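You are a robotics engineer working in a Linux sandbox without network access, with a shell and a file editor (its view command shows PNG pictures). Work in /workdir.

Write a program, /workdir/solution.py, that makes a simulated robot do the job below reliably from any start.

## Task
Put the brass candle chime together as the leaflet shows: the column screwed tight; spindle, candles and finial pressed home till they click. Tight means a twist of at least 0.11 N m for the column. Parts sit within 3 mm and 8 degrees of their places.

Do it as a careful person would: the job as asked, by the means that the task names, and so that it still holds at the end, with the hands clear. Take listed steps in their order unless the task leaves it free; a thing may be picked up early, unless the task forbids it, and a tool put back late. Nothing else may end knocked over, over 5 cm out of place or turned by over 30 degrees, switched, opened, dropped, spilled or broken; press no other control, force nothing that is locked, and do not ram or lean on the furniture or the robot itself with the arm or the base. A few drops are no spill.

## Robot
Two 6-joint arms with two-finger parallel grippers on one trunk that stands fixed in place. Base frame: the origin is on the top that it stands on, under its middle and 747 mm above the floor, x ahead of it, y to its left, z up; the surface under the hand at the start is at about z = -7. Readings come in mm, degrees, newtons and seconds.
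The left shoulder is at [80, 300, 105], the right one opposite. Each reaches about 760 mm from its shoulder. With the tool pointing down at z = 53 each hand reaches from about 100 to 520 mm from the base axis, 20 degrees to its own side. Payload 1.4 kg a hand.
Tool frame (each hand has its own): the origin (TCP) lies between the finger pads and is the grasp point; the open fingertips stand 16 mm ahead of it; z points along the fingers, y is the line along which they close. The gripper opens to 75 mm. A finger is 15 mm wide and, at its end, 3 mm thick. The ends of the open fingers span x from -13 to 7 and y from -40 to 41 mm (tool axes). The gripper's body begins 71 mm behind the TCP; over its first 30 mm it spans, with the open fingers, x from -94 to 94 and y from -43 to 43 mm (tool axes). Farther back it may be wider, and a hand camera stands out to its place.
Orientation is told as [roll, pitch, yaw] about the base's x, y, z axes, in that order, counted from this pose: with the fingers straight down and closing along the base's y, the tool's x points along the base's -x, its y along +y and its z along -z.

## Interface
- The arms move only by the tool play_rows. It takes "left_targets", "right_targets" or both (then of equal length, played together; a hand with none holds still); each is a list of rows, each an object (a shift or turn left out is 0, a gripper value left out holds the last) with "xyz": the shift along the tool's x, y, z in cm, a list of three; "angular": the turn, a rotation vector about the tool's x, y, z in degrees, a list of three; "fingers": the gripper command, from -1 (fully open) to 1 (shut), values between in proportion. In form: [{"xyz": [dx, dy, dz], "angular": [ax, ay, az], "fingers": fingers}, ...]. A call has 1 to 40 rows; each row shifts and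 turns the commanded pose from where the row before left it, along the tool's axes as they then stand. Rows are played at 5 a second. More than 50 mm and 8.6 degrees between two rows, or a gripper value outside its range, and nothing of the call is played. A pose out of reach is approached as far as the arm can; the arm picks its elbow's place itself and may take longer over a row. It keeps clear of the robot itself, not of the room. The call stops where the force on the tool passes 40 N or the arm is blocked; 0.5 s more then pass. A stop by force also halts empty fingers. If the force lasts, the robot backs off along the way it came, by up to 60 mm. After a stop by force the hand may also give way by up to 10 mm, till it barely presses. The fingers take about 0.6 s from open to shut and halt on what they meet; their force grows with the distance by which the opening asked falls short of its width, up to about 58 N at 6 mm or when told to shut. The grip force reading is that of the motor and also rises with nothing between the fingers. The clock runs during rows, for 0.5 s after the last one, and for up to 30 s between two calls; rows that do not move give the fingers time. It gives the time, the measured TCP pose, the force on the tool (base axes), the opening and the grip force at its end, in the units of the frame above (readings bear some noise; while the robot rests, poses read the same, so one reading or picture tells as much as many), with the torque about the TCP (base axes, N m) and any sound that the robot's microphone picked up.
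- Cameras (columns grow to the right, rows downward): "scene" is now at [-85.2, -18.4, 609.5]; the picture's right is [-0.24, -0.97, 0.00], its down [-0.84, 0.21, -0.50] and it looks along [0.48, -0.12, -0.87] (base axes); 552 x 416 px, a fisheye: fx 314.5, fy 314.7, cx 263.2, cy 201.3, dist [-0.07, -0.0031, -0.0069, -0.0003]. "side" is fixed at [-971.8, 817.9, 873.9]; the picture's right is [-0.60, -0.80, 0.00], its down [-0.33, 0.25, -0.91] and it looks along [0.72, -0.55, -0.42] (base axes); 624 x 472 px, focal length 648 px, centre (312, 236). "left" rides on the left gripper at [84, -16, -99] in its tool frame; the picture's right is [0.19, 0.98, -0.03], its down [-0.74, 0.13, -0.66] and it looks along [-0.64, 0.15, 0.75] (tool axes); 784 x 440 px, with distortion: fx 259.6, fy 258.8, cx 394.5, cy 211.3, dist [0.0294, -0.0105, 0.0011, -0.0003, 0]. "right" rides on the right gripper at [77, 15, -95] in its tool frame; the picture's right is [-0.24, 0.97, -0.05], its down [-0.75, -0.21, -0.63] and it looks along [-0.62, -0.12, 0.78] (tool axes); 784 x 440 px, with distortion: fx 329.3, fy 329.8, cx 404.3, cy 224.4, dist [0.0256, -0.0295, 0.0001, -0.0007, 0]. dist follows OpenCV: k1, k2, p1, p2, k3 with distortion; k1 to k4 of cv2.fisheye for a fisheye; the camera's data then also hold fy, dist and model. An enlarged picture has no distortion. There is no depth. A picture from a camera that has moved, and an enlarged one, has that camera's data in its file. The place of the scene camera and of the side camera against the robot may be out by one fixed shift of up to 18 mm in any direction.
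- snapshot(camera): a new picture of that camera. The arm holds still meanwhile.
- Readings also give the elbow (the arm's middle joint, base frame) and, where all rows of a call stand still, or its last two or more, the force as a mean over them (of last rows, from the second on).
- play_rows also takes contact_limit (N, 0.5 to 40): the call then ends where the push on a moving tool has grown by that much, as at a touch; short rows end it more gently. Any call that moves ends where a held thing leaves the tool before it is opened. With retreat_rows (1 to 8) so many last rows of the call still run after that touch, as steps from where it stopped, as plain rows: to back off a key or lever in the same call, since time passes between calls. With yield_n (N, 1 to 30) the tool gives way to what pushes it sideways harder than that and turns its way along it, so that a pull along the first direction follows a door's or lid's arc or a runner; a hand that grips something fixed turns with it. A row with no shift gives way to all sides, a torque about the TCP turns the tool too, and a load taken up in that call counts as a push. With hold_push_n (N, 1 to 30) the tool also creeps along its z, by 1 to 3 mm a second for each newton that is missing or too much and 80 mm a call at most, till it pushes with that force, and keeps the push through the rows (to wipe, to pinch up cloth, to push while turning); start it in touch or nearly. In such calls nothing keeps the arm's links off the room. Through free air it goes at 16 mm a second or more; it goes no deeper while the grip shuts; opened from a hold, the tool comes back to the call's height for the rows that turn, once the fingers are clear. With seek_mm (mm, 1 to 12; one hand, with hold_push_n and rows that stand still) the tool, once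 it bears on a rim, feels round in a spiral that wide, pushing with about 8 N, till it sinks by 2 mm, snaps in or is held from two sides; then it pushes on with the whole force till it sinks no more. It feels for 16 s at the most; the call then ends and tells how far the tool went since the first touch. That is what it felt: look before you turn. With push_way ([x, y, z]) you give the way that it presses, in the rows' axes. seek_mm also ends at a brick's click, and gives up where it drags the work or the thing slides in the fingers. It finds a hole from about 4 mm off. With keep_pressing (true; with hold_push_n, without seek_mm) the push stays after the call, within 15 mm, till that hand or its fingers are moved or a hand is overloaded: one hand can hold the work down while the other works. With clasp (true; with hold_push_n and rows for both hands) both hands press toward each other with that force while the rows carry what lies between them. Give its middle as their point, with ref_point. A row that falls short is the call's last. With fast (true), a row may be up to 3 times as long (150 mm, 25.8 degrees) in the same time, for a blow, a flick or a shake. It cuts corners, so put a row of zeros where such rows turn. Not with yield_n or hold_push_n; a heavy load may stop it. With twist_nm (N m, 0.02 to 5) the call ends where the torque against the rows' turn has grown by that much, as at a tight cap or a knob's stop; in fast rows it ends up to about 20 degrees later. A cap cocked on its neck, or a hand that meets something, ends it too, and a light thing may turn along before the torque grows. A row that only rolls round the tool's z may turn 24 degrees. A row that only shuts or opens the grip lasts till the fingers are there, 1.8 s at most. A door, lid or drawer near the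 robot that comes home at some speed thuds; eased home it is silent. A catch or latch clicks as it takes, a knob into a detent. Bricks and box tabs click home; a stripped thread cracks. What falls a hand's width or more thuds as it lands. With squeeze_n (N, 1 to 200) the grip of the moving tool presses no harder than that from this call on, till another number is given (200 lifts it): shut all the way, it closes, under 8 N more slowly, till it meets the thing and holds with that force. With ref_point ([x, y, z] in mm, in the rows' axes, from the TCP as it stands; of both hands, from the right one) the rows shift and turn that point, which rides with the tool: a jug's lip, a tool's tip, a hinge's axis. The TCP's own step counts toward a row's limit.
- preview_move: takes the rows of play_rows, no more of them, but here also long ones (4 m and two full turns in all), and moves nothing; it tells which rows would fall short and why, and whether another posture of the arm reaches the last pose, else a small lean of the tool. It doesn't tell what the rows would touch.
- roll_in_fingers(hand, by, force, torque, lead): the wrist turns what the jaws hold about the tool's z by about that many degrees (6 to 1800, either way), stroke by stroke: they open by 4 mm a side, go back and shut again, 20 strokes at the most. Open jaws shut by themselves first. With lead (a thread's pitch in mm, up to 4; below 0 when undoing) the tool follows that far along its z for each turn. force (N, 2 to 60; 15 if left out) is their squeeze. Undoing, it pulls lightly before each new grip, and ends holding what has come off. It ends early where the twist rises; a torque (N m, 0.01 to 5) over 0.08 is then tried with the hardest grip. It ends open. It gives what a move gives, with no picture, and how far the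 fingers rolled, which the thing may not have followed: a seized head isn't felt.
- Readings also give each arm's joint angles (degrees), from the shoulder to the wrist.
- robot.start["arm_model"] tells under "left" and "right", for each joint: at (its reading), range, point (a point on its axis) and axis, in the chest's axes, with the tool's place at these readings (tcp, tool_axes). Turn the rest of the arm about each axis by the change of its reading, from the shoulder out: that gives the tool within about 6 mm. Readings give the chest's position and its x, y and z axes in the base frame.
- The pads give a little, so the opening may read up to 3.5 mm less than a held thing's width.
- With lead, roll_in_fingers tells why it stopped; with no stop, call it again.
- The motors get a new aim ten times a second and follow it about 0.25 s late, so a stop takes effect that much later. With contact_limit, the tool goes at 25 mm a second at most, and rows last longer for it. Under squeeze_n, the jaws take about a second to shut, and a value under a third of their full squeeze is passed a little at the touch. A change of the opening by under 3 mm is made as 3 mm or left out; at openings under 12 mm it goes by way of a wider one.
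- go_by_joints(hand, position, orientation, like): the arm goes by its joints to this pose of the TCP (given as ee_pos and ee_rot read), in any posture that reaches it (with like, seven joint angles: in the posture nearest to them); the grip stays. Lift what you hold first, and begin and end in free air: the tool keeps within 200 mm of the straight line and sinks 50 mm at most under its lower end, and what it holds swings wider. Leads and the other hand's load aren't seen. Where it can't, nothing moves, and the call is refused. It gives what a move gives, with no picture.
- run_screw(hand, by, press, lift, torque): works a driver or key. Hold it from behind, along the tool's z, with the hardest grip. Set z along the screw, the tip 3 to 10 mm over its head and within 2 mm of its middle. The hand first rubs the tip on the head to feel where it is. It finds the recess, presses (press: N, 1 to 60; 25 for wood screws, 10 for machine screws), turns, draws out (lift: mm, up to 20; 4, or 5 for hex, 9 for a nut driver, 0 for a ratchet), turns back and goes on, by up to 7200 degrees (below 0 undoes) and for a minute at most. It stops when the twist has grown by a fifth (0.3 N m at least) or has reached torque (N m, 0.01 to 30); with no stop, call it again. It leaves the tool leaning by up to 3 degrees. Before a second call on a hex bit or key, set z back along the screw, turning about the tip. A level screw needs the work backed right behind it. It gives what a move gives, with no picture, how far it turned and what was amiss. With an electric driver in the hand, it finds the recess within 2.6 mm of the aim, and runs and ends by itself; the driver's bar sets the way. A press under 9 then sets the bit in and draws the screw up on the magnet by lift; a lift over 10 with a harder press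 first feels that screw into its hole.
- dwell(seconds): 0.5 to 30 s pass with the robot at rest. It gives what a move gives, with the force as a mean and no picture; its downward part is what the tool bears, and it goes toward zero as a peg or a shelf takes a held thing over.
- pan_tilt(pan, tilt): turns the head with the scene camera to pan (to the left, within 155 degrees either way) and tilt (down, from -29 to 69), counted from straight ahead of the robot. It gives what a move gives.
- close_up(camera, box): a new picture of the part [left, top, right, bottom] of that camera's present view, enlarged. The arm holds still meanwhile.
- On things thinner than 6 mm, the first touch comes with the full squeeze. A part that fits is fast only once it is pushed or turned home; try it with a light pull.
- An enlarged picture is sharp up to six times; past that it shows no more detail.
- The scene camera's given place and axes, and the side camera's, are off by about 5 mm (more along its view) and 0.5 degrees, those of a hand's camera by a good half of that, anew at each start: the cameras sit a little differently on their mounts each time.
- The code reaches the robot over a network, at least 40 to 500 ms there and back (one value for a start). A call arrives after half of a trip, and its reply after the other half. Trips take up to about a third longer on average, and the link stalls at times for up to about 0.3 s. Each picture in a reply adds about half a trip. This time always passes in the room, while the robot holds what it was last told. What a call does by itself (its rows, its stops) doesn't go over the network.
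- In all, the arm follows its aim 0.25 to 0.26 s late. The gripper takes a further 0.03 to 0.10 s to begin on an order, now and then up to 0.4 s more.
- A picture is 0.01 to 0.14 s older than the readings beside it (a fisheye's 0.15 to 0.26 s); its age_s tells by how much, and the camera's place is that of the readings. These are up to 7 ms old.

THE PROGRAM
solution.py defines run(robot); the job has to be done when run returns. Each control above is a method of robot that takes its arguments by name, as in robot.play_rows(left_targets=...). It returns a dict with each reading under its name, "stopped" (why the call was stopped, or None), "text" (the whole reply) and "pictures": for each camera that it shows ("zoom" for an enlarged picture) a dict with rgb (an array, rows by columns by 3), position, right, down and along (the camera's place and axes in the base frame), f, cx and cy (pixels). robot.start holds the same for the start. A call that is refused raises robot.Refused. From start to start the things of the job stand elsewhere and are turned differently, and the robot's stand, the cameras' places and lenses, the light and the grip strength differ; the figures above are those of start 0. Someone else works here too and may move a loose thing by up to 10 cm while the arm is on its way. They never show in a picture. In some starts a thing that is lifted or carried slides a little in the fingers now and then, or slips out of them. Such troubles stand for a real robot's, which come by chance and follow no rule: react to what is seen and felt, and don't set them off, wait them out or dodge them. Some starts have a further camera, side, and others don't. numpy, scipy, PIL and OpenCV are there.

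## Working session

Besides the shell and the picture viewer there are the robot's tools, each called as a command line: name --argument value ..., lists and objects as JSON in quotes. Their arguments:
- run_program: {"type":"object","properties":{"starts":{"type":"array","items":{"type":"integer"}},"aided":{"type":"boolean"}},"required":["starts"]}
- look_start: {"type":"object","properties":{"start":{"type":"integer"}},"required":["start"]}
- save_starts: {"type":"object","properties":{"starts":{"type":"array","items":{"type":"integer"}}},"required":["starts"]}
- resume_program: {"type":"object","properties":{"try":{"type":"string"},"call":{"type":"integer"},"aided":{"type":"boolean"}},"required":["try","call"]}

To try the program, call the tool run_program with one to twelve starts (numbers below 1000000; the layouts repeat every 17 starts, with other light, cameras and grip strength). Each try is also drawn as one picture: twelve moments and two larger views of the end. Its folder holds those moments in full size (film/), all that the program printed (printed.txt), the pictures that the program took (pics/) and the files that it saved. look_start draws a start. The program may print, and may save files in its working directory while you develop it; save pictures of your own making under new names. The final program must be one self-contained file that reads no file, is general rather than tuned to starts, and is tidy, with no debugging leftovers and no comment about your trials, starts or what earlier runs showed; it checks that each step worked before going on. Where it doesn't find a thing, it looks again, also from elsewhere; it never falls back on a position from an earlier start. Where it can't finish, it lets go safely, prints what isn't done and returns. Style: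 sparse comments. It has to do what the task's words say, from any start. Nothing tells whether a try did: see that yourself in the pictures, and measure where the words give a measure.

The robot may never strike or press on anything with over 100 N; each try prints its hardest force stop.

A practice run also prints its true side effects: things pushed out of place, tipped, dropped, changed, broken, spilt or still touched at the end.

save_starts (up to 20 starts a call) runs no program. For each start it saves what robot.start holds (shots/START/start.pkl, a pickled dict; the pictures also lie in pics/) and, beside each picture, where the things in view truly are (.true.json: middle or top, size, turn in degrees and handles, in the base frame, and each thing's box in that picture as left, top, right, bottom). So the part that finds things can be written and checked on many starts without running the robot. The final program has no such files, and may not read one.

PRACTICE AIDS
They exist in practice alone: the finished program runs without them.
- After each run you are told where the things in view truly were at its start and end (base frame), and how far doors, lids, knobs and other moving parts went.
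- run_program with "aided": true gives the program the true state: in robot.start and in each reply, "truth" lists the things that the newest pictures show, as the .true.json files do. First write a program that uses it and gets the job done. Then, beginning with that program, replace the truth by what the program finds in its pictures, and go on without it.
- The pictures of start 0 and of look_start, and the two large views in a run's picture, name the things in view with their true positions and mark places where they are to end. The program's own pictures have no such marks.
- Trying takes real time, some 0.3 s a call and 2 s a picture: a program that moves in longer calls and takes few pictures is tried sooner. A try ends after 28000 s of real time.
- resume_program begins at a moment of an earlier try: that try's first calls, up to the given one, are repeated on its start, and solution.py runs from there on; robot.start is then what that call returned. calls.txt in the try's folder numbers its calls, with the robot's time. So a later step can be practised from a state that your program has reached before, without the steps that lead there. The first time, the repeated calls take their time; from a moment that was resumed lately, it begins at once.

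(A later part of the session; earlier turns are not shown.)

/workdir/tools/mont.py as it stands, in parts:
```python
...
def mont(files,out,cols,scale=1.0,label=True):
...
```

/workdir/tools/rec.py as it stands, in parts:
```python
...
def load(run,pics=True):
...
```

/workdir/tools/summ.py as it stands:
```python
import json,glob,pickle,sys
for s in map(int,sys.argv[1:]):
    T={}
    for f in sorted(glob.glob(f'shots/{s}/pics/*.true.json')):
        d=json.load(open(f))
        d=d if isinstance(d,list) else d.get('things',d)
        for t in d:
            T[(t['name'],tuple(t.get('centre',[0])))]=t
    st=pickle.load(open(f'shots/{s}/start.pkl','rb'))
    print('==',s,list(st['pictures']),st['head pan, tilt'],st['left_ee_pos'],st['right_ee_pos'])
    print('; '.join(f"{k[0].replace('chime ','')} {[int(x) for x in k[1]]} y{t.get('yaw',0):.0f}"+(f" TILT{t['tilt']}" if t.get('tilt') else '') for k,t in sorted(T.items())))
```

```bash
cd /workdir; cat src/i_cell.py src/dev.py solution.py; cat tools/ed.py tools/rec.py tools/mont.py
```

```text
from g_space import *  # DEV
import dev  # DEV


# ---------------------------------------------------------------- the workplace: looking and moving about

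class Cell:
    def __init__(self, robot):
        self.link, self.belief, self.rng = Link(robot), Belief(), np.random.default_rng(1)
        self.arms = self.link.arms = [Arm(self.link, self.belief, side) for side in ('left', 'right')]
        self.bodies = [Body(self.belief, kind) for kind in (
            LEAFLET, BASE, PARTS_BOARD, CANDLE_BOARD, FAN, CAROUSEL, COLUMN, *[CANDLE] * 4, FINIAL, BELL, BELL, SPINDLE)]
        self.base, self.boards = self.bodies[1], self.bodies[2:4]
        self.clutter = []
        self.link.call('pan_tilt', pan=0, tilt=55)
        picture = self.link.call('snapshot', camera='scene')['pictures']['scene']
        self.head = Camera(self.belief, 'scene', picture, camera_pose(picture), spread(10, 0.6))

    def all(self, kind):
        return [b for b in self.bodies if b.kind is kind]

    def other(self, arm):
        return self.arms[arm is self.arms[0]]

    def table(self):
        return self.base.point(0)[2]

    def floor(self, points):
        """The height of the table or board under each point."""
        height = np.zeros(len(points))
        for b in self.boards:
            if b.known:
                height[(abs(apply(inv(b.pose()), points)[:, :2]) < b.shape.cage[-1, :2] + 2).all(1)] = BOARD_Z
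        return self.table() + height

    def solids(self, but=(), arms=None):
        found = [(b.shape, b.pose()) for b in self.bodies if b.known and b not in but]
        return found + [s for arm in (self.arms if arms is None else arms) for s in arm.solids()]

    def doubt(self, body, camera):
        """Covariance of the body's middle and turn against the camera."""
        J = np.linalg.solve(twist_basis(np.eye(3), body.middle()), body.twist() - camera.twist())
        return J @ self.belief.cov @ J.T

    def traces(self, views, body, T=None):
        solids = [] if body.kind is OPEN_JAWS else self.solids([body])
        found = [Trace(view, body, body.pose() if T is None else T, solids) for view in views if view]
        return [t for t in found if len(t) >= 20]

    def go(self, arm, q, **allowed):
        way = Space(self, arm, **allowed).route(arm.angles(), q)
        if way is None:
            raise Setback(f'no clear way for the {arm.side} arm')
        arm.follow([*paced(way), q])

    def park(self, arm):
        self.go(arm, HOME + (-80 * arm.inward, 10, 0, 0, 0, 0))

    def viewpoints(self, arm, middle, near, far, low, high, count=4000):
        """Random postures whose camera sees the middle past the fingers, with the ways from it to the camera."""
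        def draw(a, b):
            return self.rng.uniform(a, b, count)
        outward = spin(2, draw(0, 360)) @ spin(1, 90 - draw(low, high))
        eyes = outward @ spin(0, 180) @ spin(2, draw(0, 360)) @ spin(1, draw(-30, 30)) @ spin(0, draw(-24, -8))
        eyes[:, :3, 3] = middle + outward[:, :3, 2] * draw(near, far)[:, None]
        q = arm.solve(eyes @ inv(arm.camera.local()))
        good = (arm.slack(q) > 5) & (abs(q[:, 4]) < 65)
        return q[good], eyes[good, :3, 3] - middle

    def sees(self, arm, q, points, but=(), solids=None):
        """The share of the points that the arm's camera would see from the posture q."""
        frames = chain(arm.mount, q)
        eye = frames[-1] @ arm.camera.local()
        solids = self.solids(but, [self.other(arm)]) if solids is None else solids
        shown = arm.camera.lens.shows(apply(inv(eye), points), 12)
        return (shown & unhidden(points, eye[:3, 3], solids + arm.solids(frames))).mean()

    def go_to_best(self, arm, postures, costs, test):
        """Takes the cheapest posture that is clear, passes the test and can be got to."""
        space, failures = Space(self, arm), 0
        for q in postures[np.argsort(costs)[:300]]:
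            if failures < 3 and space.clearance(q) > 22 and test(q):
                way = space.route(arm.angles(), q)
                if way:
                    arm.follow([*paced(way), q])
                    return True
                failures += 1
        return False

    def rise(self):
        for arm in self.arms:
            T = arm.pose()
            way = arm.solve(np.array([T, nudged(T, np.r_[0, 0, 50, 0, -14 * RAD, 0])]))
            arm.follow(paced([*way, HOME, HOME + (-80 * arm.inward, 10, 0, 0, 0, 0)]))

    def sight(self, body, camera, view=None, least=0.6):
        """Ties a camera to a body whose place is roughly known; gives the view if that worked."""
        doubt = self.doubt(body, camera) + np.diag(spread(0.7, 0.2) ** 2)
        view = view or self.link.view(camera, body.skin(), 5 + 2 * math.sqrt(doubt.diagonal()[:3].max()))
        saved, T = self.belief.save(), body.pose()
        for widen in (1, 3, 9):
            traces = self.traces([view], body, T)
            if traces:
                T = search(traces, T, widen * doubt, self.rng, 1500 * widen)[0]
                traces = self.traces([view], body, T)
            if not traces:
                break
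            dev.log('sight', camera.name, offset(T, body.pose())[:3], np.sqrt(doubt.diagonal()[:3]))  # DEV
            if camera.carrier:
                camera.carrier.play.loosen(Arm.PLAY * math.sqrt(2 * widen - 2))
            fit(self.belief, traces, {body: T})
            dev.show(traces, 'sight')  # DEV
            if traces[0].support >= least:
                return view
            self.belief.restore(saved)
        return None

    def calibrate(self, arm):
        """Learns the arm's errors by looking at the base from postures that differ widely."""
        postures, _ = self.viewpoints(arm, self.base.point(25), 190, 400, 28, 85, 16000)
        frames = chain(arm.mount, postures)
        heights, wrists = frames[-1][:, 2, 3], norm(frames[4][:, :2, 3] - arm.mount[:2, 3], axis=1)
        postures = postures[(heights > self.table() + 150) & (heights < 300) & (wrists > 170)]
        marks, visited, sightings, prior = self.base.skin()[::25], [], [], self.belief.cov.copy()
        while len(sightings) < 7 and len(visited) < 12:
            costs = 0.05 * travel(postures, arm.angles())
            if visited:
                costs -= norm((postures[:, None] - visited) * (1.5, 1, 1, 1, 1, 0.7), axis=2).min(1)
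            if not self.go_to_best(arm, postures, costs, lambda q: self.sees(arm, q, marks, [self.base]) > 0.8):
                break
            visited.append(arm.angles())
            for body in [self.base] if sightings else [arm.jaws, self.base]:
                if view := self.sight(body, arm.camera):
                    sightings.append((arm.reported, body, view))
        if len(sightings) < 5:
            raise Setback(f'the {arm.side} camera could not be tied to the base')
        # A second pass starts near the answer, where the filter's linear model holds.
        self.belief.cov, now = prior, arm.reported
        for reported, body, view in sightings:
            arm.stands_at(reported)
            self.sight(body, arm.camera, view)
        arm.stands_at(now)

    def panorama(self):
        """One sharp picture of the whole table, joined from the head's enlarged ones."""
        f, (left, top, right, bottom) = 800, (-1.02, -0.6, 1.02, 0.44)
        centre = -f * np.array([left, top])
        rgb = np.zeros((round(f * (bottom - top)), round(f * (right - left)), 3), np.uint8)
        for xs, ys in [((-0.6, 0.6), (top, 0))] + [((x - 0.34, x + 0.34), (-0.24, 0.42)) for x in (-0.66, 0.66, 0)]:
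            uv = self.head.lens.pixels(box(np.linspace(*xs, 5), np.linspace(*ys, 5), [1]))
            tile = self.link.enlarge(self.head, np.clip([uv.min(0), uv.max(0)], 0, self.head.lens.size - 1).ravel())
            warp = np.column_stack([np.eye(2) * f / tile.f, centre - tile.centre * f / tile.f])
            cv2.warpAffine(tile.rgb, warp, rgb.shape[1::-1], rgb, cv2.INTER_CUBIC, cv2.BORDER_TRANSPARENT)
        return View(self.head, rgb, f, centre)
"""Development aids; never part of the final program."""
import os,pickle,time,copy,resource
import numpy as np, cv2
cv2.setNumThreads(1)
np.set_printoptions(precision=2,suppress=True,linewidth=200)
S=dict(n=0,k=0,t0=time.time(),truth={},sim=0,out='.',echo=False,views=[])
def fmt(x):
    if isinstance(x,(float,np.floating)): return '%.2f'%x
    if isinstance(x,(list,tuple)): return '['+' '.join(fmt(y) for y in x)+']'
    return str(x)
def log(*a):
    s='%d|%d|%d '%(S['n'],time.time()-S['t0'],time.process_time())+' '.join(fmt(x) for x in a)
    if S['echo']: print(s)
    else: open(S['out']+'/log.txt','a').write(s+'\n')
def draw(traces):
    ims={}
    for t in traces:
        im=ims.setdefault(id(t.view),np.ascontiguousarray(t.view.rgb[...,::-1]))
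        uv=t.pixels(t.body.pose())[0]
        for a,h in zip(uv,getattr(t,'hits',np.ones(len(uv)))): cv2.circle(im,tuple((a*16).clip(-1e6,1e6).astype(int)),14,(0,255,0) if h else (255,0,255),-1,16,4)
    return list(ims.values())
def show(traces,tag):
    S['k']+=1; ims=draw(traces)
    log('  fit',tag,'#%d'%S['k'],' '.join('%s/%s:%.2f(%d)'%(t.view.camera.name[0],t.body.kind.name[:4],t.support,len(t)) for t in traces))
    if ims:
        os.makedirs(S['out']+'/dbg',exist_ok=True)
        im=np.hstack([cv2.resize(i,(i.shape[1]*443//i.shape[0],443),interpolation=cv2.INTER_AREA) for i in ims])
        cv2.imwrite(S['out']+'/dbg/%03d_c%d_%s.jpg'%(S['k'],S['n'],tag.replace(' ','_')),im,[1,88])
class Tap:
    """Counts calls and records replies."""
    def __init__(s,robot):
        s.start=robot.start; s.Refused=robot.Refused; s._r=robot; S['truth']=robot.start.get('truth')
        s._f=open('replies.pkl','wb'); s._rec('start',{},robot.start)
    def _rec(s,name,k,r):
        r=dict(r)
        if 'pictures' in r: r['pictures']={c:dict(p,rgb=p['rgb'].shape) for c,p in r['pictures'].items()}
        pickle.dump((S['n'],name,k,r),s._f); s._f.flush()
    def __getattr__(s,name):
        if name.startswith('_'): raise AttributeError(name)
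        def f(**k):
            S['n']+=1
            try: r=getattr(s._r,name)(**k)
            except s.Refused as e: log('REFUSED',name,e); s._rec(name,k,{'refused':str(e)}); raise
            s._rec(name,k,r)
            if r.get('truth'): S['truth']=r['truth']
            odd=[l for l in r['text'].split('\n') if not l.startswith(('left_','right_','time_s','chest','head pan','taken')) and 'joints allow' not in l and 'of its own' not in l]
            if odd or r['stopped']: log('  >>',name,r['stopped'],odd)
            return r
        return f
def mem(): return resource.getrusage(resource.RUSAGE_SELF).ru_maxrss//1024
import sys,pickle,json,glob,os; sys.path.insert(0,'/workdir/src')
from i_cell import *
def run(robot):
    n=int(os.getcwd().split('start')[-1])
    c=Cell(dev.Tap(robot)); head0=c.head.pose(); c.rise(); v=c.panorama()
    cv2.imwrite('pano.png',v.rgb[...,::-1]); pano=v
    truth=c.link.call('snapshot',camera='scene')['truth']
    truth+=[t for t in robot.start['truth'] if not any(u['name']==t['name'] and norm(np.subtract(u['centre'],t['centre']))<5 for u in truth)]
    left=list(truth)
    for b in c.bodies:
        t=[t for t in left if t['name'].endswith(b.kind.name)]
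        if not t: continue
        t=t[0]; left.remove(t)
        R=rot(UP*(t['yaw']+90*(b.kind is LEAFLET))*RAD)
        p=np.array(t['centre'])-R@b.shape.middle
        if b.kind is LEAFLET: p=p-R@[29,0,0]
        if b in c.boards: p[2]=t['foot_top_z'][0]
        b.put(pose(R,p),spread(10,(0.01,0.01,2))); b.known=True
    c.sight(c.base,c.head); out=[]
    def keep(v,tag):
        if v: cv2.imwrite(f'v{len(out)}.png',v.rgb[...,::-1]); out.append(dict(tag=tag,f=v.f,centre=v.centre,T=v.camera.pose(),cam=v.camera.name,base=c.base.pose(),q=[a.angles() for a in c.arms],truth=dev.S['truth']))
    q0=[a.reported for a in c.arms]
    for a in c.arms:
        c.calibrate(a)
        dev.log(a.side,'root',offset(a.root.value,a.mount)/spread(1,1),'bias',a.bias.value,'flex',a.flex.value)
        for m in [(130,-440*a.inward,0),(300,-300*a.inward,0)]:
            Q,_=c.viewpoints(a,np.array(m),300,400,60,90); pts=m+ring(60,30,8)
            if c.go_to_best(a,Q,travel(Q,a.angles()),lambda q:c.sees(a,q,pts,c.bodies)>.8): keep(c.link.enlarge(a.camera,[0,0,783,439]),'wide')
        for b in [b for b in c.bodies if b.known and b.kind in ((BELL,) if a.inward<0 else (CAROUSEL,SPINDLE))]+c.all(CANDLE)[:a.inward<0]:
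            last=0*X
            for k in range(2):
                Q,W=c.viewpoints(a,b.middle(),170,240,22,50)
                cost=travel(Q,a.angles())+1500*abs(unit(W)@last)+1000*unit(W)[:,2]
                if c.go_to_best(a,Q,cost,lambda q:c.sees(a,q,b.skin()[::8],[b])>.95):
                    keep(c.link.view(a.camera,b.skin(),8+25*(b.kind is CAROUSEL)),b.kind.name); last=unit(a.camera.pose()[:3,3]-b.middle())
        c.park(a)
        q=a.q.copy(); rows=[]; aim=a.aim
        for d in np.arange(80,97,1.):
            q[3]=d; T=a.tool_at(q); s=inv(aim)@T; aim=T; rows.append({'xyz':(s[:3,3]/10).tolist(),'angular':(rotvec(s[:3,:3])/RAD).tolist()})
        q[3]=88; dev.log('true at 88',a.rerooted(q,a.root.value)[0]+a.error(gravity_torques(q)))
        dev.log(c.link.call('preview_move',**{a.side+'_targets':rows})['text'])
    for a,T in zip(c.arms,q0): a.stands_at(T)
    dev.log('base',c.base.pose()[:3,3]+50*UP-[t for t in truth if t['name']=='chime base'][0]['centre'],'head',offset(c.head.pose(),head0)/spread(1,1),dev.mem())
    pickle.dump(dict(f=pano.f,centre=pano.centre,head0=head0,head=c.head.pose(),base=c.base.pose(),truth=truth,views=out,q=[a.angles() for a in c.arms]),open('pano.pkl','wb'))
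def sub(f,a,b,n=1):
    f='/workdir/src/'+f if '/' not in f else f
    s=open(f).read(); assert s.count(a)>=1,('missing',f,a); assert n==0 or s.count(a)==n,('count',s.count(a),f,a); open(f,'w').write(s.replace(a,b))
def redef(f,name,text):
    """replace def/class `name` (as the header begins, e.g. 'def fit(') by text"""
    f='/workdir/src/'+f if '/' not in f else f
    L=open(f).read().split('\n'); I=[i for i,l in enumerate(L) if l.strip().startswith(name)]; assert len(I)==1,(name,I)
    i=I[0]; ind=len(L[i])-len(L[i].lstrip()); j=i+1
    while j<len(L) and (not L[j].strip() or len(L[j])-len(L[j].lstrip())>ind): j+=1
    while not L[j-1].strip(): j-=1
    if not text.strip():
        while j<len(L) and not L[j].strip(): j+=1
        L[i:j]=[]
    else: L[i:j]=text.strip('\n').split('\n')
    open(f,'w').write('\n'.join(L))
"""load a recorded run"""
import pickle,glob,cv2,json,os,sys
def load(run,pics=True):
    f=open(run+'/replies.pkl','rb');L=[]
    while True:
        try: L.append(pickle.load(f))
        except Exception: break
    files=sorted(glob.glob(run+'/pics/*.png'),key=lambda s:(int(os.path.basename(s).split('_')[0]),s))
    for n,name,k,r in L:
        for c,p in r.get('pictures',{}).items():
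            m=[x for x in files if x.endswith('_'+c+'.png')]
            if m: p['file']=m[0]; files.remove(m[0])
    return L
def full(r):
    r=dict(r)
    if 'pictures' in r: r['pictures']={c:dict(p,rgb=cv2.imread(p['file'])[...,::-1]) for c,p in r['pictures'].items()}
    return r
class End(BaseException): pass
class Replay:
    class Refused(Exception): pass
    def __init__(s,run): s.L=load(run); s.start=full(s.L[0][3]); s.i=0
    def __getattr__(s,name):
        if name.startswith('_'): raise AttributeError(name)
        def f(**k):
            s.i+=1
            if 'dev' in sys.modules: sys.modules['dev'].S['n']=s.i
            if s.i>=len(s.L) or s.L[s.i][1]!=name: raise End(f'diverged at {s.i}: {name}')
            r=s.L[s.i][3]
            if 'refused' in r: raise s.Refused(r['refused'])
            return full(r)
        return f
import sys,cv2,numpy as np
def mont(files,out,cols,scale=1.0,label=True):
    ims=[]
    for f in files:
        im=cv2.imread(f) if isinstance(f,str) else f
        if scale!=1: im=cv2.resize(im,None,fx=scale,fy=scale,interpolation=cv2.INTER_AREA if scale<1 else cv2.INTER_CUBIC)
        if label and isinstance(f,str):
            t='/'.join(f.split('/')[-3:]).replace('pics/','').replace('.png','')
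            cv2.putText(im,t,(3,12),0,0.4,(0,0,0),3);cv2.putText(im,t,(3,12),0,0.4,(255,255,255),1)
        ims.append(im)
    h=max(i.shape[0] for i in ims);w=max(i.shape[1] for i in ims)
    rows=(len(ims)+cols-1)//cols
    M=np.zeros((rows*h,cols*w,3),np.uint8)
    for k,i in enumerate(ims): M[k//cols*h:k//cols*h+i.shape[0],k%cols*w:k%cols*w+i.shape[1]]=i
    cv2.imwrite(out,M)
if __name__=='__main__':
    mont(sys.argv[4:],sys.argv[1],int(sys.argv[2]),float(sys.argv[3]))
```

```bash
cd /workdir; for s in 20 21 23 24 26 27 28 29 31; do grep -E " base \[" runs/010_start$s/log.txt | cut -c1-170; done; echo; grep -A3 "true at 88" runs/010_start20/log.txt | cut -c1-400; grep -A3 "true at 88" runs/010_start21/log.txt | cut -c1-400; echo; tail -40 runs/010_start30/log.txt | cut -c1-150
```

```text
64|183|4 base [ 2.2  -1.91  1.95] head [ 5.46  2.25  2.61 -0.34  0.06 -0.21] 233
68|202|4 base [-0.4   0.44  0.61] head [-1.54 -8.65  0.91 -0.45  0.05  0.13] 232
72|203|3 base [ 0.56 -0.38  0.74] head [ -8.3    1.04 -10.08  -0.09   0.72   0.19] 232
70|200|4 base [ 0.81 -0.45  0.06] head [-1.59 10.21  1.33  0.11  0.25 -0.55] 232
68|199|4 base [ 0.75 -0.16  0.52] head [ 10.34  11.86 -11.05  -0.    -0.05   0.28] 233
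63|184|4 base [-0.08  0.02 -0.25] head [ 2.   -6.67 -9.1  -0.53  0.41  0.09] 232
70|228|4 base [0.1  0.18 0.65] head [ 7.99  0.5  -8.17  0.49  0.38  0.14] 233
69|233|4 base [ 0.14 -0.08 -0.11] head [ 2.74  4.13  4.33  0.13 -0.08  0.25] 243
70|216|4 base [ 0.72 -0.35  0.95] head [ 1.31 11.05 -6.55  0.14  0.02  0.08] 234

34|98|3 true at 88 [ 79.75 -10.12  -0.1   84.41   0.9    0.1 ]
35|98|3   >> preview_move None [left hand would fall short: row 10, 12, 13, 14, 15, 16 (row 10: joint 4 at its end (1 is at the shoulder); short by 3.0 mm and 1.0 degrees; no clear posture reaches the last pose from here; it does with the tool turned by [15.0, -3.0, 0.0] degrees about the base axes)]
35|98|3 left hand would fall short: row 10, 12, 13, 14, 15, 16 (row 10: joint 4 at its end (1 is at the shoulder); short by 3.0 mm and 1.0 degrees; no clear posture reaches the last pose from here; it does with the tool turned by [15.0, -3.0, 0.0] degrees about the base axes)
37|103|3 sight right [-5.13  1.88  1.51] [3.21 3.28 3.17]
--
63|182|4 true at 88 [-80.29 -10.68   1.41  83.5   -0.96  -0.57]
64|183|4   >> preview_move None [right hand would fall short: row 11, 12, 13, 14, 16 (row 11: joint 4 at its end (1 is at the shoulder); short by 3.0 mm and 1.0 degrees; no clear posture reaches the last pose from here; it does with the tool turned by [-14.0, -4.0, 1.0] degrees about the base axes)]
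64|183|4 right hand would fall short: row 11, 12, 13, 14, 16 (row 11: joint 4 at its end (1 is at the shoulder); short by 3.0 mm and 1.0 degrees; no clear posture reaches the last pose from here; it does with the tool turned by [-14.0, -4.0, 1.0] degrees about the base axes)
64|183|4 base [ 2.2  -1.91  1.95] head [ 5.46  2.25  2.61 -0.34  0.06 -0.21] 233
38|113|2 true at 88 [ 79.79 -10.14   0.17  86.7    0.27   0.59]
39|114|2   >> preview_move None [left hand would fall short: row 10, 13, 14, 16 (row 10: joint 4 at its end (1 is at the shoulder); short by 4.0 mm and 1.0 degrees; no clear posture reaches the last pose from here; it does with the tool turned by [15.0, -3.0, -1.0] degrees about the base axes)]
39|114|2 left hand would fall short: row 10, 13, 14, 16 (row 10: joint 4 at its end (1 is at the shoulder); short by 4.0 mm and 1.0 degrees; no clear posture reaches the last pose from here; it does with the tool turned by [15.0, -3.0, -1.0] degrees about the base axes)
41|119|2 sight right [ 2.73  1.12 -0.6 ] [3.23 3.26 3.17]
--
67|202|4 true at 88 [-79.91 -10.36   0.33  85.83  -0.63  -0.67]
68|202|4   >> preview_move None [right hand would fall short: row 10, 13, 14, 16 (row 10: joint 4 at its end (1 is at the shoulder); short by 5.0 mm and 1.0 degrees; no clear posture reaches the last pose from here; it does with the tool turned by [-15.0, -2.0, 0.0] degrees about the base axes)]
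68|202|4 right hand would fall short: row 10, 13, 14, 16 (row 10: joint 4 at its end (1 is at the shoulder); short by 5.0 mm and 1.0 degrees; no clear posture reaches the last pose from here; it does with the tool turned by [-15.0, -2.0, 0.0] degrees about the base axes)
68|202|4 base [-0.4   0.44  0.61] head [-1.54 -8.65  0.91 -0.45  0.05  0.13] 232

10|22|0 sight scene [-9.34 -6.37  8.98] [15.37 16.05 14.89]
10|22|0   fit sight #1 s/base:0.78(260)
12|29|0 sight left [-3.41 -2.41 -1.77] [3.23 3.26 3.19]
12|29|0   fit sight #2 l/jaws:0.92(124)
13|32|1 sight left [ -1.68  -3.38 -11.02] [12.95  8.95 17.04]
13|32|1   fit sight #3 l/base:0.74(260)
16|43|1 sight left [ 4.65 -0.    2.75] [7.15 6.78 4.88]
16|43|1   fit sight #4 l/base:0.74(260)
18|50|1 sight left [-0.7   1.51 -3.06] [1.82 2.34 2.95]
18|50|1   fit sight #5 l/base:0.78(260)
20|57|1 sight left [ 1.37  1.27 -0.43] [1.36 1.42 1.21]
20|57|1   fit sight #6 l/base:0.85(260)
22|63|1 sight left [ 0.43  0.91 -0.07] [1.29 1.14 1.22]
22|63|1   fit sight #7 l/base:0.82(241)
24|75|1 sight left [0.72 0.97 0.63] [1.27 1.09 1.08]
24|75|1   fit sight #8 l/base:0.79(249)
24|75|1 sight left [-0.12  0.09  0.04] [3.23 3.26 3.18]
24|75|1   fit sight #9 l/jaws:0.94(124)
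24|75|1 sight left [-3.   -2.23 -0.69] [13.28  9.04 17.11]
24|75|1   fit sight #10 l/base:0.75(260)
24|75|1 sight left [-0.9  -2.44  3.36] [7.18 6.79 4.74]
24|75|1   fit sight #11 l/base:0.73(260)
24|75|1 sight left [-1.48  0.82 -3.38] [1.82 2.33 2.95]
24|75|1   fit sight #12 l/base:0.78(260)
24|75|1 sight left [ 1.32  1.71 -0.31] [1.36 1.42 1.2 ]
24|75|1   fit sight #13 l/base:0.83(260)
24|75|1 sight left [ 0.6   0.71 -0.15] [1.29 1.14 1.22]
24|75|1   fit sight #14 l/base:0.83(242)
24|75|1 sight left [0.5  0.88 0.38] [1.27 1.09 1.08]
24|75|1   fit sight #15 l/base:0.80(252)
24|75|1 left root [-0.21  3.4  -0.78  0.24 -0.91  0.21] bias [ 0.    0.32 -0.34 -0.1  -1.03 -2.68] flex [0.   0.02 0.05 0.3  0.46 0.28]
35|113|3 true at 88 [80.03 -9.78 -0.2  87.84  0.01  0.63]
36|113|3   >> preview_move None [left hand would fall short: row 10, 12, 13, 14, 16 (row 10: joint 4 at its end (1 is at the shoulder); short by 4.0 m
36|113|3 left hand would fall short: row 10, 12, 13, 14, 16 (row 10: joint 4 at its end (1 is at the shoulder); short by 4.0 mm and 1.0 degrees; no cl
38|119|3 sight right [ 2.37  4.82 -1.69] [3.22 3.22 3.22]
38|119|3   fit sight #16 r/jaws:0.85(124)
```

```bash
cd /workdir; tail -32 runs/010_start32/log.txt | cut -c1-150; cat runs/010_start30/printed.txt | tail -5; cat > /tmp/mv.py <<'E'
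import sys; sys.path.insert(0,'/workdir/tools')
import rec,numpy as np
for s in [20,21,22,23,24,26,27,28,29,30,31,32]:
    L=rec.load(f'/workdir/runs/010_start{s}')
    last={}
    for n,name,k,r in L:
        for t in r.get('truth') or []:
            if t['name'] in ('candle','bell') or 'candle' in t['name'] or 'bell' in t['name']: continue
            c=np.array(t['centre'])
            if t['name'] in last and np.linalg.norm(c-last[t['name']][0])>3: print(s,t['name'],last[t['name']],c,n,r.get('time_s'))
            last[t['name']]=(c,n)
E
python3 /tmp/mv.py
```

```text
19|54|1 sight left [1.01 1.53 0.86] [1.34 1.44 1.11]
19|54|1   fit sight #6 l/base:0.86(260)
22|69|1 sight left [0.18 0.54 0.12] [1.09 1.23 1.23]
22|69|1   fit sight #7 l/base:0.77(242)
24|77|1 sight left [0.89 0.69 0.36] [1.18 1.12 1.06]
24|77|1   fit sight #8 l/base:0.79(241)
24|77|1 sight left [0.01 0.03 0.  ] [3.23 3.25 3.16]
24|77|1   fit sight #9 l/jaws:0.90(124)
24|77|1 sight left [-1.8  -2.36 -0.19] [12.23  9.89 15.15]
24|77|1   fit sight #10 l/base:0.83(260)
24|77|1 sight left [-1.83 -2.42  3.55] [6.14 5.82 3.66]
24|77|1   fit sight #11 l/base:0.76(254)
24|77|1 sight left [-0.43  1.01 -1.12] [1.56 1.8  2.17]
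24|77|1   fit sight #12 l/base:0.82(260)
24|77|1 sight left [0.81 1.51 0.7 ] [1.34 1.45 1.11]
24|77|1   fit sight #13 l/base:0.87(260)
24|77|1 sight left [0.66 0.03 0.04] [1.09 1.23 1.23]
24|77|1   fit sight #14 l/base:0.76(243)
24|77|1 sight left [0.77 0.35 0.23] [1.19 1.12 1.06]
24|77|1   fit sight #15 l/base:0.79(241)
24|77|1 left root [ 5.08 -3.38 -1.57 -0.09 -0.74 -0.95] bias [-0.01 -0.01 -0.2   1.    3.52 -1.65] flex [0.   0.03 0.05 0.3  0.39 0.27]
37|114|2 true at 88 [ 79.78 -10.19   0.77  88.96  -0.42   0.17]
38|114|2   >> preview_move None [left hand would fall short: row 11, 12, 13, 14, 15, 16, 17 (row 11: joint 4 at its end (1 is at the shoulder); short 
38|114|2 left hand would fall short: row 11, 12, 13, 14, 15, 16, 17 (row 11: joint 4 at its end (1 is at the shoulder); short by 6.0 mm and 1.0 degree
40|119|2 sight right [ 2.41  0.76 -2.37] [3.23 3.27 3.16]
40|119|2   fit sight #16 r/jaws:0.94(124)
41|121|3 sight right [2.3  8.89 9.78] [ 7.8   5.25 15.16]
41|121|3   fit sight #17 r/base:0.81(260)
44|130|3 sight right [-3.02  5.1   5.96] [7.07 6.11 5.16]
44|130|3   fit sight #18 r/base:0.78(260)
46|137|3 sight right [ 1.97 -0.33  0.75] [1.49 1.68 2.01]
46|137|3   fit sight #19 r/base:0.67(260)
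    c.calibrate(a)
    ~~~~~~~~~~~^^^
  File "/workdir/src/i_cell.py", line 136, in calibrate
    raise Setback(f'the {arm.side} camera could not be tied to the base')
f_arm.Setback: the right camera could not be tied to the base
20 fan wheel (array([ 297., -419.,   13.]), 56) [ 300. -354.   13.] 57 152.8
22 chime base (array([348., -27.,  48.]), 24) [291. -54.  48.] 25 61.7
22 chime base (array([291., -54.,  48.]), 56) [319. -83.  48.] 57 144.3
23 white key (array([ 268.,  320., -335.]), 34) [ 264.  183. -335.] 39 90.6
24 white key (array([ 201.,  144., -328.]), 32) [ 198.   99. -328.] 33 80.0
```

```bash
cd /workdir; tail -4 runs/010_start30/calls.txt | cut -c1-200; tail -3 runs/010_start32/calls.txt | cut -c1-200; python3 tools/summ.py 13; python3 tools/summ.py 15; cat exp/t_cal.py; python3 tools/mont.py v/a.png 1 0.7 runs/010_start30/pano.png runs/010_start32/pano.png
```

```text
36 96.5 s preview_move
37 102.4 s play_rows
38 102.7 s close_up
39 103.0 s close_up
44 110.2 s close_up
45 117.2 s play_rows
46 117.4 s close_up
== 13 ['scene', 'right', 'left', 'side'] [7.4, 57.8] [397.8, 296.2, 113.5] [396.9, -296.6, 120.5]
bell [191, 245, 11] y80; bell [463, 133, 19] y-131; boat carousel [238, -296, 44] y51; brass parts board [335, -273, 8] y-92; candle board [402, 190, 8] y-108; base [365, -6, 46] y-30; candle [322, 168, 46] y-174; candle [339, 277, 46] y-128; candle [388, 147, 46] y23; candle [417, 256, 46] y29; column [143, -151, 8] y6 TILT89; fan wheel [359, -323, 16] y-30; finial [326, -420, 6] y-103 TILT110; leaflet [617, -22, 128] y-97; spindle [413, -196, 61] y-92; yellow napkin [459, 615, 11] y0
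== 15 ['scene', 'right', 'left', 'side'] [17.1, 60.9] [397.8, 296.6, 112.2] [398.7, -296.5, 118.4]
bell [459, 304, 18] y-71; bell [476, 145, 10] y173; boat carousel [148, -188, 38] y118 TILT10; brass parts board [276, -209, 7] y-105; candle board [345, 266, 7] y-113; base [346, 51, 45] y-97; candle [263, 252, 46] y102; candle [298, 335, 46] y154; candle [327, 224, 46] y131; candle [362, 326, 46] y174; column [111, -13, 8] y175 TILT89; fan wheel [318, -265, 15] y45; finial [289, -42, 5] y169 TILT85; leaflet [599, 45, 128] y-99; orange t-shirt [104, -574, 30] y0; spindle [369, -150, 60] y-105
import sys; sys.path[:0]=['/workdir/src','/workdir/tools']
from i_cell import *; import rec,pickle
from mont import mont
def calibrated(run,N=99,passes=2,jaws=False):
    R=rec.Replay(run); c=Cell(R); P=pickle.load(open(run+'/pano.pkl','rb'))
    tb=[t for t in P['truth'] if t['name']=='chime base'][0]; B0=pose(rot(UP*tb['yaw']*RAD),np.array(tb['centre'])-50*UP)
    c.base.put(B0,spread(10,(.01,.01,2))); V={a:[] for a in c.arms}; JV={}
    for n,name,k,r in R.L[3:]:
        if name=='close_up' and k['camera']!='scene':
            a=c.arms[k['camera']=='right'];p=rec.full(r)['pictures']['zoom']
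            v=(camera_pose(p)@inv(a.given_eye),p)
            if n>12: V[a].append(v)
            else: JV[a]=View(a.camera,p['rgb'],p['f'],(p['cx']-.5,p['cy']-.5))
    for a in c.arms:
        if jaws: c.sight(a.jaws,a.camera,JV[a],.3)
        prior=c.belief.cov.copy()
        for ps in range(passes):
            c.belief.cov=prior.copy(); errs=[]
            for T,p in V[a][:N if ps<passes-1 else 99]:
                a.stands_at(T); M=inv(a.camera.pose())@c.base.pose(); ok=c.sight(c.base,a.camera,View(a.camera,p['rgb'],p['f'],(p['cx']-.5,p['cy']-.5)))
                errs.append(norm((inv(a.camera.pose())@c.base.pose()-M)[:3,3]) if ok else -1)
            print(np.round(errs,1))
        print(a.side,offset(a.root.value,a.mount)/spread(1,1),a.bias.value,offset(a.camera.local(),a.given_eye)/spread(1,1),np.sqrt(c.belief.cov.diagonal()[a.camera.estimate.at])/spread(1,1),offset(c.base.pose(),B0)/spread(1,1))
    return c,JV
if __name__=='__main__':
    dev.S['out']='/tmp'
    out=[]
    for run in sys.argv[1:]:
        c,JV=calibrated(run,6,jaws=True)
        out+=[(a.camera.local(),v.rgb,v.f,v.centre) for a,v in JV.items()]
    pickle.dump(out,open('/tmp/jaws.pkl','wb'))
```

View /workdir/v/a.png

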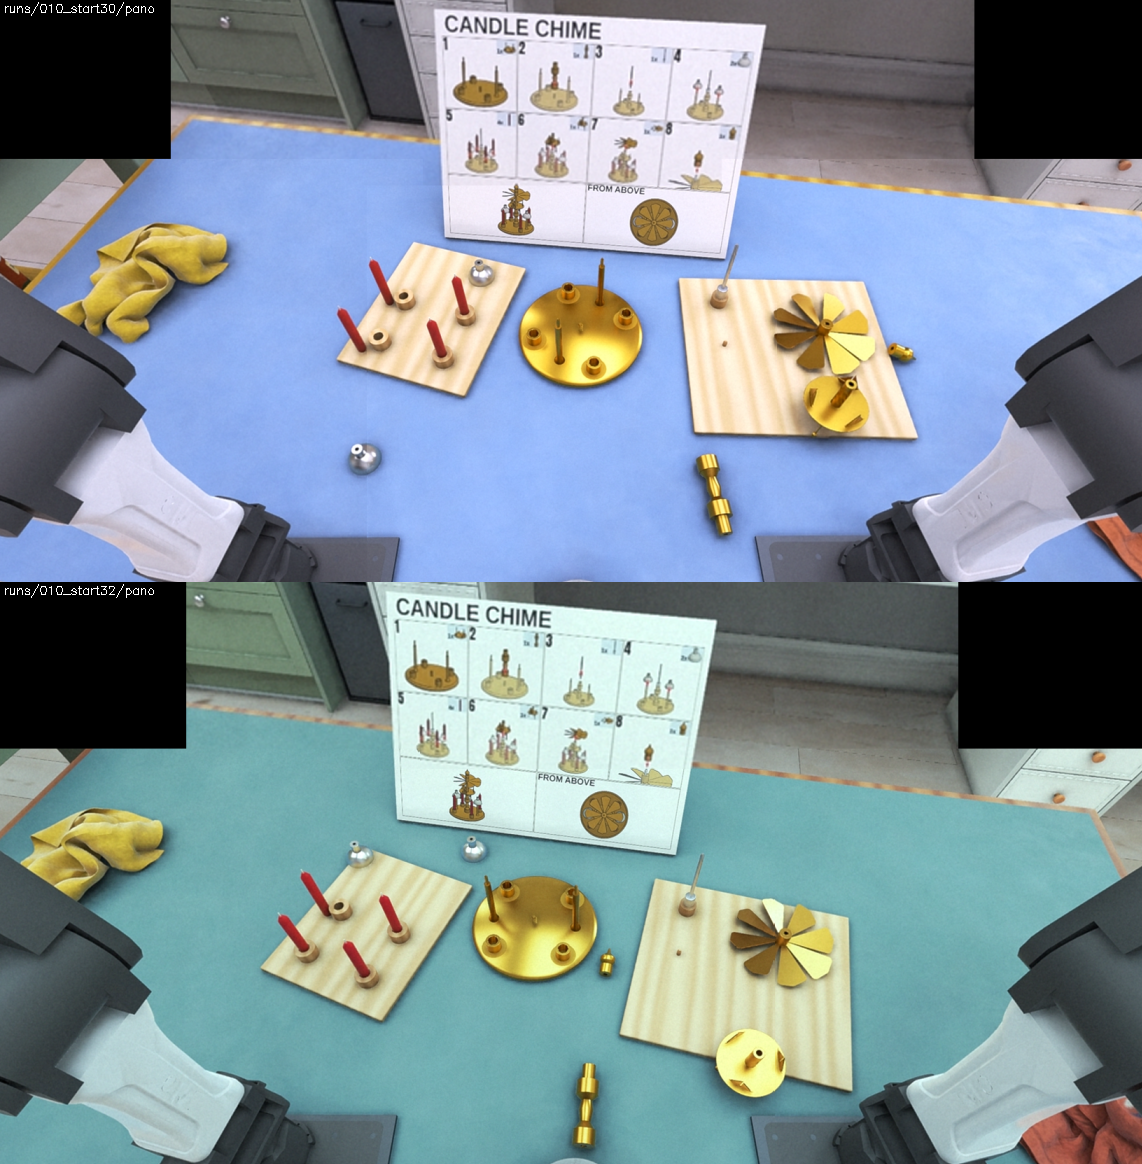

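```bash
cd /workdir; cat exp/fitshape.py; cat exp/meas.py; cat > /tmp/m.py <<'E'
import sys,pickle,glob,cv2; sys.path[:0]=['/workdir/tools']
from mont import mont
tag=sys.argv[1]; F=[]
for r in sorted(glob.glob('runs/010_*/pano.pkl')):
    P=pickle.load(open(r,'rb'))
    for i,v in enumerate(P['views']):
        if v['tag']==tag:
            im=cv2.imread(r.replace('pano.pkl',f'v{i}.png'))[:,170:614].copy(); cv2.putText(im,r[14:16]+'/%d'%i,(3,20),0,.7,(255,255,255),2); F.append(im)
print(len(F)); mont(F[:int(sys.argv[4]) if len(sys.argv)>4 else 99],'v/a.png',int(sys.argv[2]),float(sys.argv[3]))
E
python3 /tmp/m.py carousel 4 0.8 12
```

```text
from meas import *
from scipy.spatial import cKDTree
from scipy.optimize import least_squares
def column(p): return Shape([(0,0,[(0,0),(p['R'],0),(p['R'],p['z1']),(p['r1'],p['z1']),(p['r2'],p['z2']),(p['r3'],p['z3']),(p['r4'],p['z4']),(p['r5'],p['z5']),(p['R2'],p['z5']),(p['R2'],p['z6']),(p['r6'],p['z6']),(p['r6'],85),(p['b'],85),(p['b'],80)])],step=1)
def finial(p): return Shape([(0,0,[(p['b'],3),(p['b'],0),(p['R'],0),(p['R'],p['z1']),(p['r1'],p['z1']),(p['r2'],p['z2']),(p['r3'],p['z3']),(p['r4'],p['z4']),(p['r5'],p['z5']),(p['r6'],36),(0,36)])],step=0.6)
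def spindle(p): return Shape([(0,0,[(0,0),(p['H'],0),(p['H'],p['zh']),(2,p['zh']),(2,p['z1']),(p['R'],p['z1']),(p['R'],p['z2']),(p['r'],p['z2']),(p['r'],p['z3']),(p['t'],114),(0,114)])],step=1)
def base(p):
    l=[(0,0,[(0,0),(82,0),(82,p['z1']),(p['r1'],p['z2']),(0,p['z2'])]),(0,0,[(4,p['z2']),(p['sr'],p['z2']),(p['sr'],p['sz']),(p['st'],p['sz2']),(0,p['sz2'])])]
    for s in(1,-1): l.append((s*p['P'],0,[(9,p['z2']),(p['pr0'],p['z2']),(p['pr'],p['pz']),(p['pr'],p['pz2']),(p['pin'],p['pz2']),(p['pin'],p['pz3']),(p['pt'],p['pz4']),(0,p['pz4'])]))
    for a in(45,135,225,315): l.append((*(p['C']*heading(a))[:2],[(p['pan']-1,p['z2']),(p['pan'],p['cz']),(p['cr'],p['cz']),(p['cr'],p['cz2']),(p['ci'],p['cz2']),(p['ci'],10)]))
    return Shape(l,step=1)
def carousel(p): return Shape([(0,0,[(0,p['z1']-1),(36,p['z1']-1),(36,p['z1']),(p['r'],p['z1']),(p['r'],80),(p['b'],80),(p['b'],70)])],step=1)
def fan(p):
    pl=[]
    o=[(p['x0'],p['w0']),(p['x1'],p['w1']),(p['x2'],p['w2'])];o=[(x,-w,0) for x,w in o]+[(x,w,0) for x,w in o[::-1]]
    for k in range(8): pl.append(np.array(o)@(rot(UP*k*45*RAD)@rot(X*p['a']*RAD)).T+p['z']*UP)
    return Shape([(0,0,[(0,0),(p['r'],0),(p['r'],24),(p['b'],24),(p['b'],20)])],pl,step=1)
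def bell(p): return Shape([(0,0,[(0,0),(p['R'],0),(p['r1'],4),(p['r2'],10),(p['r3'],15),(p['r'],p['z']),(p['r'],30),(p['b'],30),(p['b'],25)])],step=0.7)
def candle(p): return Shape([(0,0,[(0,0),(p['H'],0),(p['H'],p['zh']),(6,p['zh']),(6,p['z1']),(p['r'],p['z2']),(0.6,p['z2']),(0.6,85),(0,85)])],step=1)
def grads(i):
    im=cv2.GaussianBlur(img(i).astype(np.float32),(0,0),0.8);return cv2.Sobel(im,-1,1,0)/8,cv2.Sobel(im,-1,0,1)/8
def cont(sh,T,i,C):
    P,t,n,rim=sh.outline(apply(inv(T),C[:3,3]));u=proj(i,apply(T,P),C);d=unit(proj(i,apply(T,P+0.1*t),C)-u);return u,d[:,::-1]*(1,-1)
def find(G,u,n,R):
    s=np.arange(-R-1,R+1.01,0.5);m=(u[:,None]+s[None,:,None]*n[:,None]).astype(np.float32)
    gx,gy=[cv2.remap(g,m,None,cv2.INTER_CUBIC) for g in G];nx,ny=n.T[:,:,None,None]
    a=norm(gx*nx+gy*ny,axis=2);b=norm(gx*ny-gy*nx,axis=2)
    pk=(a[:,1:-1]>=a[:,2:])&(a[:,1:-1]>a[:,:-2])&(a[:,1:-1]>2.5*b[:,1:-1])&(a[:,1:-1]>3)
    sc=pk*np.sqrt(a[:,1:-1])*np.exp(-(s[1:-1]/R)**2);k=sc.argmax(1)+1;r=np.arange(len(u));ok=sc.max(1)>0
    d=s[k]+0.25*(a[r,k+1]-a[r,k-1])/(2*a[r,k]-a[r,k+1]-a[r,k-1]+1e-9)
    return (u+d[:,None]*n)[ok],n[ok]
def fit(fn,p,T,pics,Rs=(10,7,5,4,3,2.5,2,2),cs=1,Cs=None,sig=1.0):
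    keys=list(p);Cs=Cs or [cam(i) for i in pics];G=[grads(i) for i in pics];x=np.zeros(6+6*len(pics)+len(keys));m=6+6*len(pics);cache={}
    def st(x):
        k=x[m:].tobytes()
        if k not in cache: cache[k]=fn({k:p[k]+d for k,d in zip(keys,x[m:])})
        return cache[k],nudged(T,x[:6]*[1,1,1,.02,.02,.02]),[nudged(C,x[6+6*j:12+6*j]*cs*np.array([.7,.7,.7,.003,.003,.003])) for j,C in enumerate(Cs)]
    for it,R in enumerate(Rs):
        sh,TT,CC=st(x);E=[find(g,*cont(sh,TT,i,C),R) for g,i,C in zip(G,pics,CC)]
        def res(x):
            sh,TT,CC=st(x);out=[]
            for (e,en),i,C in zip(E,pics,CC):
                u,n=cont(sh,TT,i,C);f=lambda n:np.column_stack([n[:,0]**2-n[:,1]**2,2*n[:,0]*n[:,1]])*8
                k=cKDTree(np.hstack([u,f(n)])).query(np.hstack([e,f(en)]))[1];out.append(((e-u[k])*n[k]).sum(1)*np.sign((en*n[k]).sum(1)))
            return np.concatenate(out)
        r=res(x);J=np.column_stack([np.clip((res(x+1e-4*d)-r)/1e-4,-40,40) for d in np.eye(len(x))]);w=1/(1+(r/(R/4))**2)/4
        pr=np.r_[np.full(6,1e-2),np.ones(m-6),np.full(len(keys),(1e4 if it<2 else 1)/sig**2)]
        x=x-np.linalg.solve(J.T@(J*w[:,None])+np.diag(pr),J.T@(w*r)+pr*x)
    sh,TT,CC=st(x);print(fn.__name__,{k:round(float(p[k]+d),2) for k,d in zip(keys,x[m:])},TT[:3,3],TT[:3,2],np.median(abs(r)) if Rs else '')
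    ims=[]
    for i,C in zip(pics,CC):
        im=img(i);u,n=cont(sh,TT,i,C)
        for a in u: cv2.circle(im,tuple((a*16).astype(int)),10,(255,0,255),-1,16,4)
        ims.append(im)
    return ims,TT,CC
def at(top,axis,h,yaw=0): a=unit(axis);return pose(frame(a,heading(yaw)),np.array(top)-h*a)
if __name__=='__main__':
    ims=[]
    ims+=fit(column,dict(R=12.5,z1=14,r1=11,r2=6,z2=24,r3=8,z3=35,r4=5.5,z4=45,r5=10,z5=53,R2=12.5,z6=68,r6=8,b=2.4),at([338.66,-135.65,.82],[-1,-.02,.02],85),[11,13,15])[0]
    ims+=fit(finial,dict(b=2.3,R=7.5,z1=12,r1=5,r2=9,z2=17,r3=9.5,z3=22,r4=6,z4=26,r5=2.5,z5=29,r6=.7),at([355.99,-240.17,7.5],[12.3,-33.4,3.5],36),[17,19,21],Rs=(14,10,7,6,5,4,3,3))[0]
    ims+=fit(spindle,dict(H=10,zh=16,z1=18,R=7,z2=32,r=2,z3=110,t=1),at([384,-243.75,107.7],[.015,0,1],114),[23,25,27])[0]
    ims+=fit(base,dict(z1=5,r1=79,z2=8,sr=3,sz=24,st=2,sz2=26,P=54,pr0=7,pr=4,pz=18,pz2=85,pin=2,pz3=97,pt=1,pz4=100,C=62,pan=15,cz=10,cr=9.5,cz2=26,ci=6.4),at([310.5,-25.4,88],UP,100,81.4),[2,3,5,8,9])[0][::3]
    mont(ims,'v/a.png',3,0.7)
import sys; sys.path[:0]=['/workdir/exp','/workdir/tools','/workdir/src']
from util import *
from b_shape import *
from fitk import torques
from mont import mont
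np.set_printoptions(precision=2,suppress=True,linewidth=170)
L=pickle.load(open('runs/006_start2/log.pkl','rb')); st=pickle.load(open('shots/2/start.pkl','rb')); c=Chain(st,'right');c.lo-=9;c.hi+=9
M0=inv(read_pose(st,'right'))@campose(st['pictures']['right']); M=nudged(M0,np.array([5.21,4.4,-2.88,-.07*RAD,.03*RAD,2.13*RAD]))
def cam(i):
    e=L[i];C=campose(e['pic'])
    if e['cam']=='scene': return nudged(C,np.array([3.83,5.16,3.83,.1*RAD,1.25*RAD,-.24*RAD]))
    if e['cam']=='left': return C
    q=c.ik(C@inv(M0));t=torques(c,q)
    return c.fk(q+[-0.13,0.24,0.04,0.25,1.5,0]+t*[0,.04,.06,.27,.45,.13]+np.tanh(t/0.03)*[0,.02,.04,.25,.08,.02]+np.sign(q[0])*np.array([-.12,0,0,0,0,0]))@M
def ray(i,u):
    p=L[i]['pic'];C=cam(i);return C[:3,3],unit(C[:3,:3]@[(u[0]+.5-p['cx'])/p['f'],(u[1]+.5-p['cy'])/p['f'],1])
def tri(*obs):
    A=np.zeros((3,3));b=np.zeros(3);rs=[ray(o[0],o[1:]) for o in obs]
    for o,d in rs: K=np.eye(3)-np.outer(d,d);A+=K;b+=K@o
    P=np.linalg.solve(A,b);print(P,np.array([norm(np.cross(P-o,d)) for o,d in rs]));return P
def proj(i,P,C=None):
    p=L[i]['pic'];d=apply(inv(cam(i) if C is None else C),np.atleast_2d(P));return d[:,:2]/d[:,2:]*p['f']+[p['cx']-.5,p['cy']-.5]
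def img(i): return cv2.imdecode(L[i]['pic']['rgb'],1)
if __name__=='__main__':
    def m(i,x,y,s=0.6,w=470,h=266): return (i,(x%w)/s,(y%h)/s)
    print('coltop');tri(m(11,362,179),m(13,776,89),m(15,1067,117))
    print('finial');a=tri(m(17,133,322),m(19,663,297));b=tri(m(17,348,499),m(19,742,490),m(21,1078,451));print(norm(a-b))
    print('spindle');tri(m(23,118,746),m(25,822,712),m(27,1266,792));tri(m(23,282,612),m(25,654,644),m(27,1160,617))
    print('fan');tri(m(29,256,145),m(31,719,145),m(33,1166,147),m(35,22,379))
    print('car');tri(m(35,207,408),m(37,727,487),m(39,1172,478),m(33,1308,80))
    print('ball');tri(m(37,588,328),m(39,1230,296),m(31,482,102))
    print('mast');tri(m(37,745,356),m(39,1189,517),m(35,186,345))
    n=lambda i,x,y:m(i,x,y,0.7,549,310)
    print('stud');tri(n(3,874,221),n(9,1421,503))
    print('pin');tri(n(2,371,262),n(8,965,467));tri(n(2,160,131),n(8,741,532))
    print('sh');tri(n(2,371,235),n(8,955,441))
    print('cup');tri(n(2,280,180),n(8,917,438));tri(n(2,152,97),n(8,785,480))
18
```

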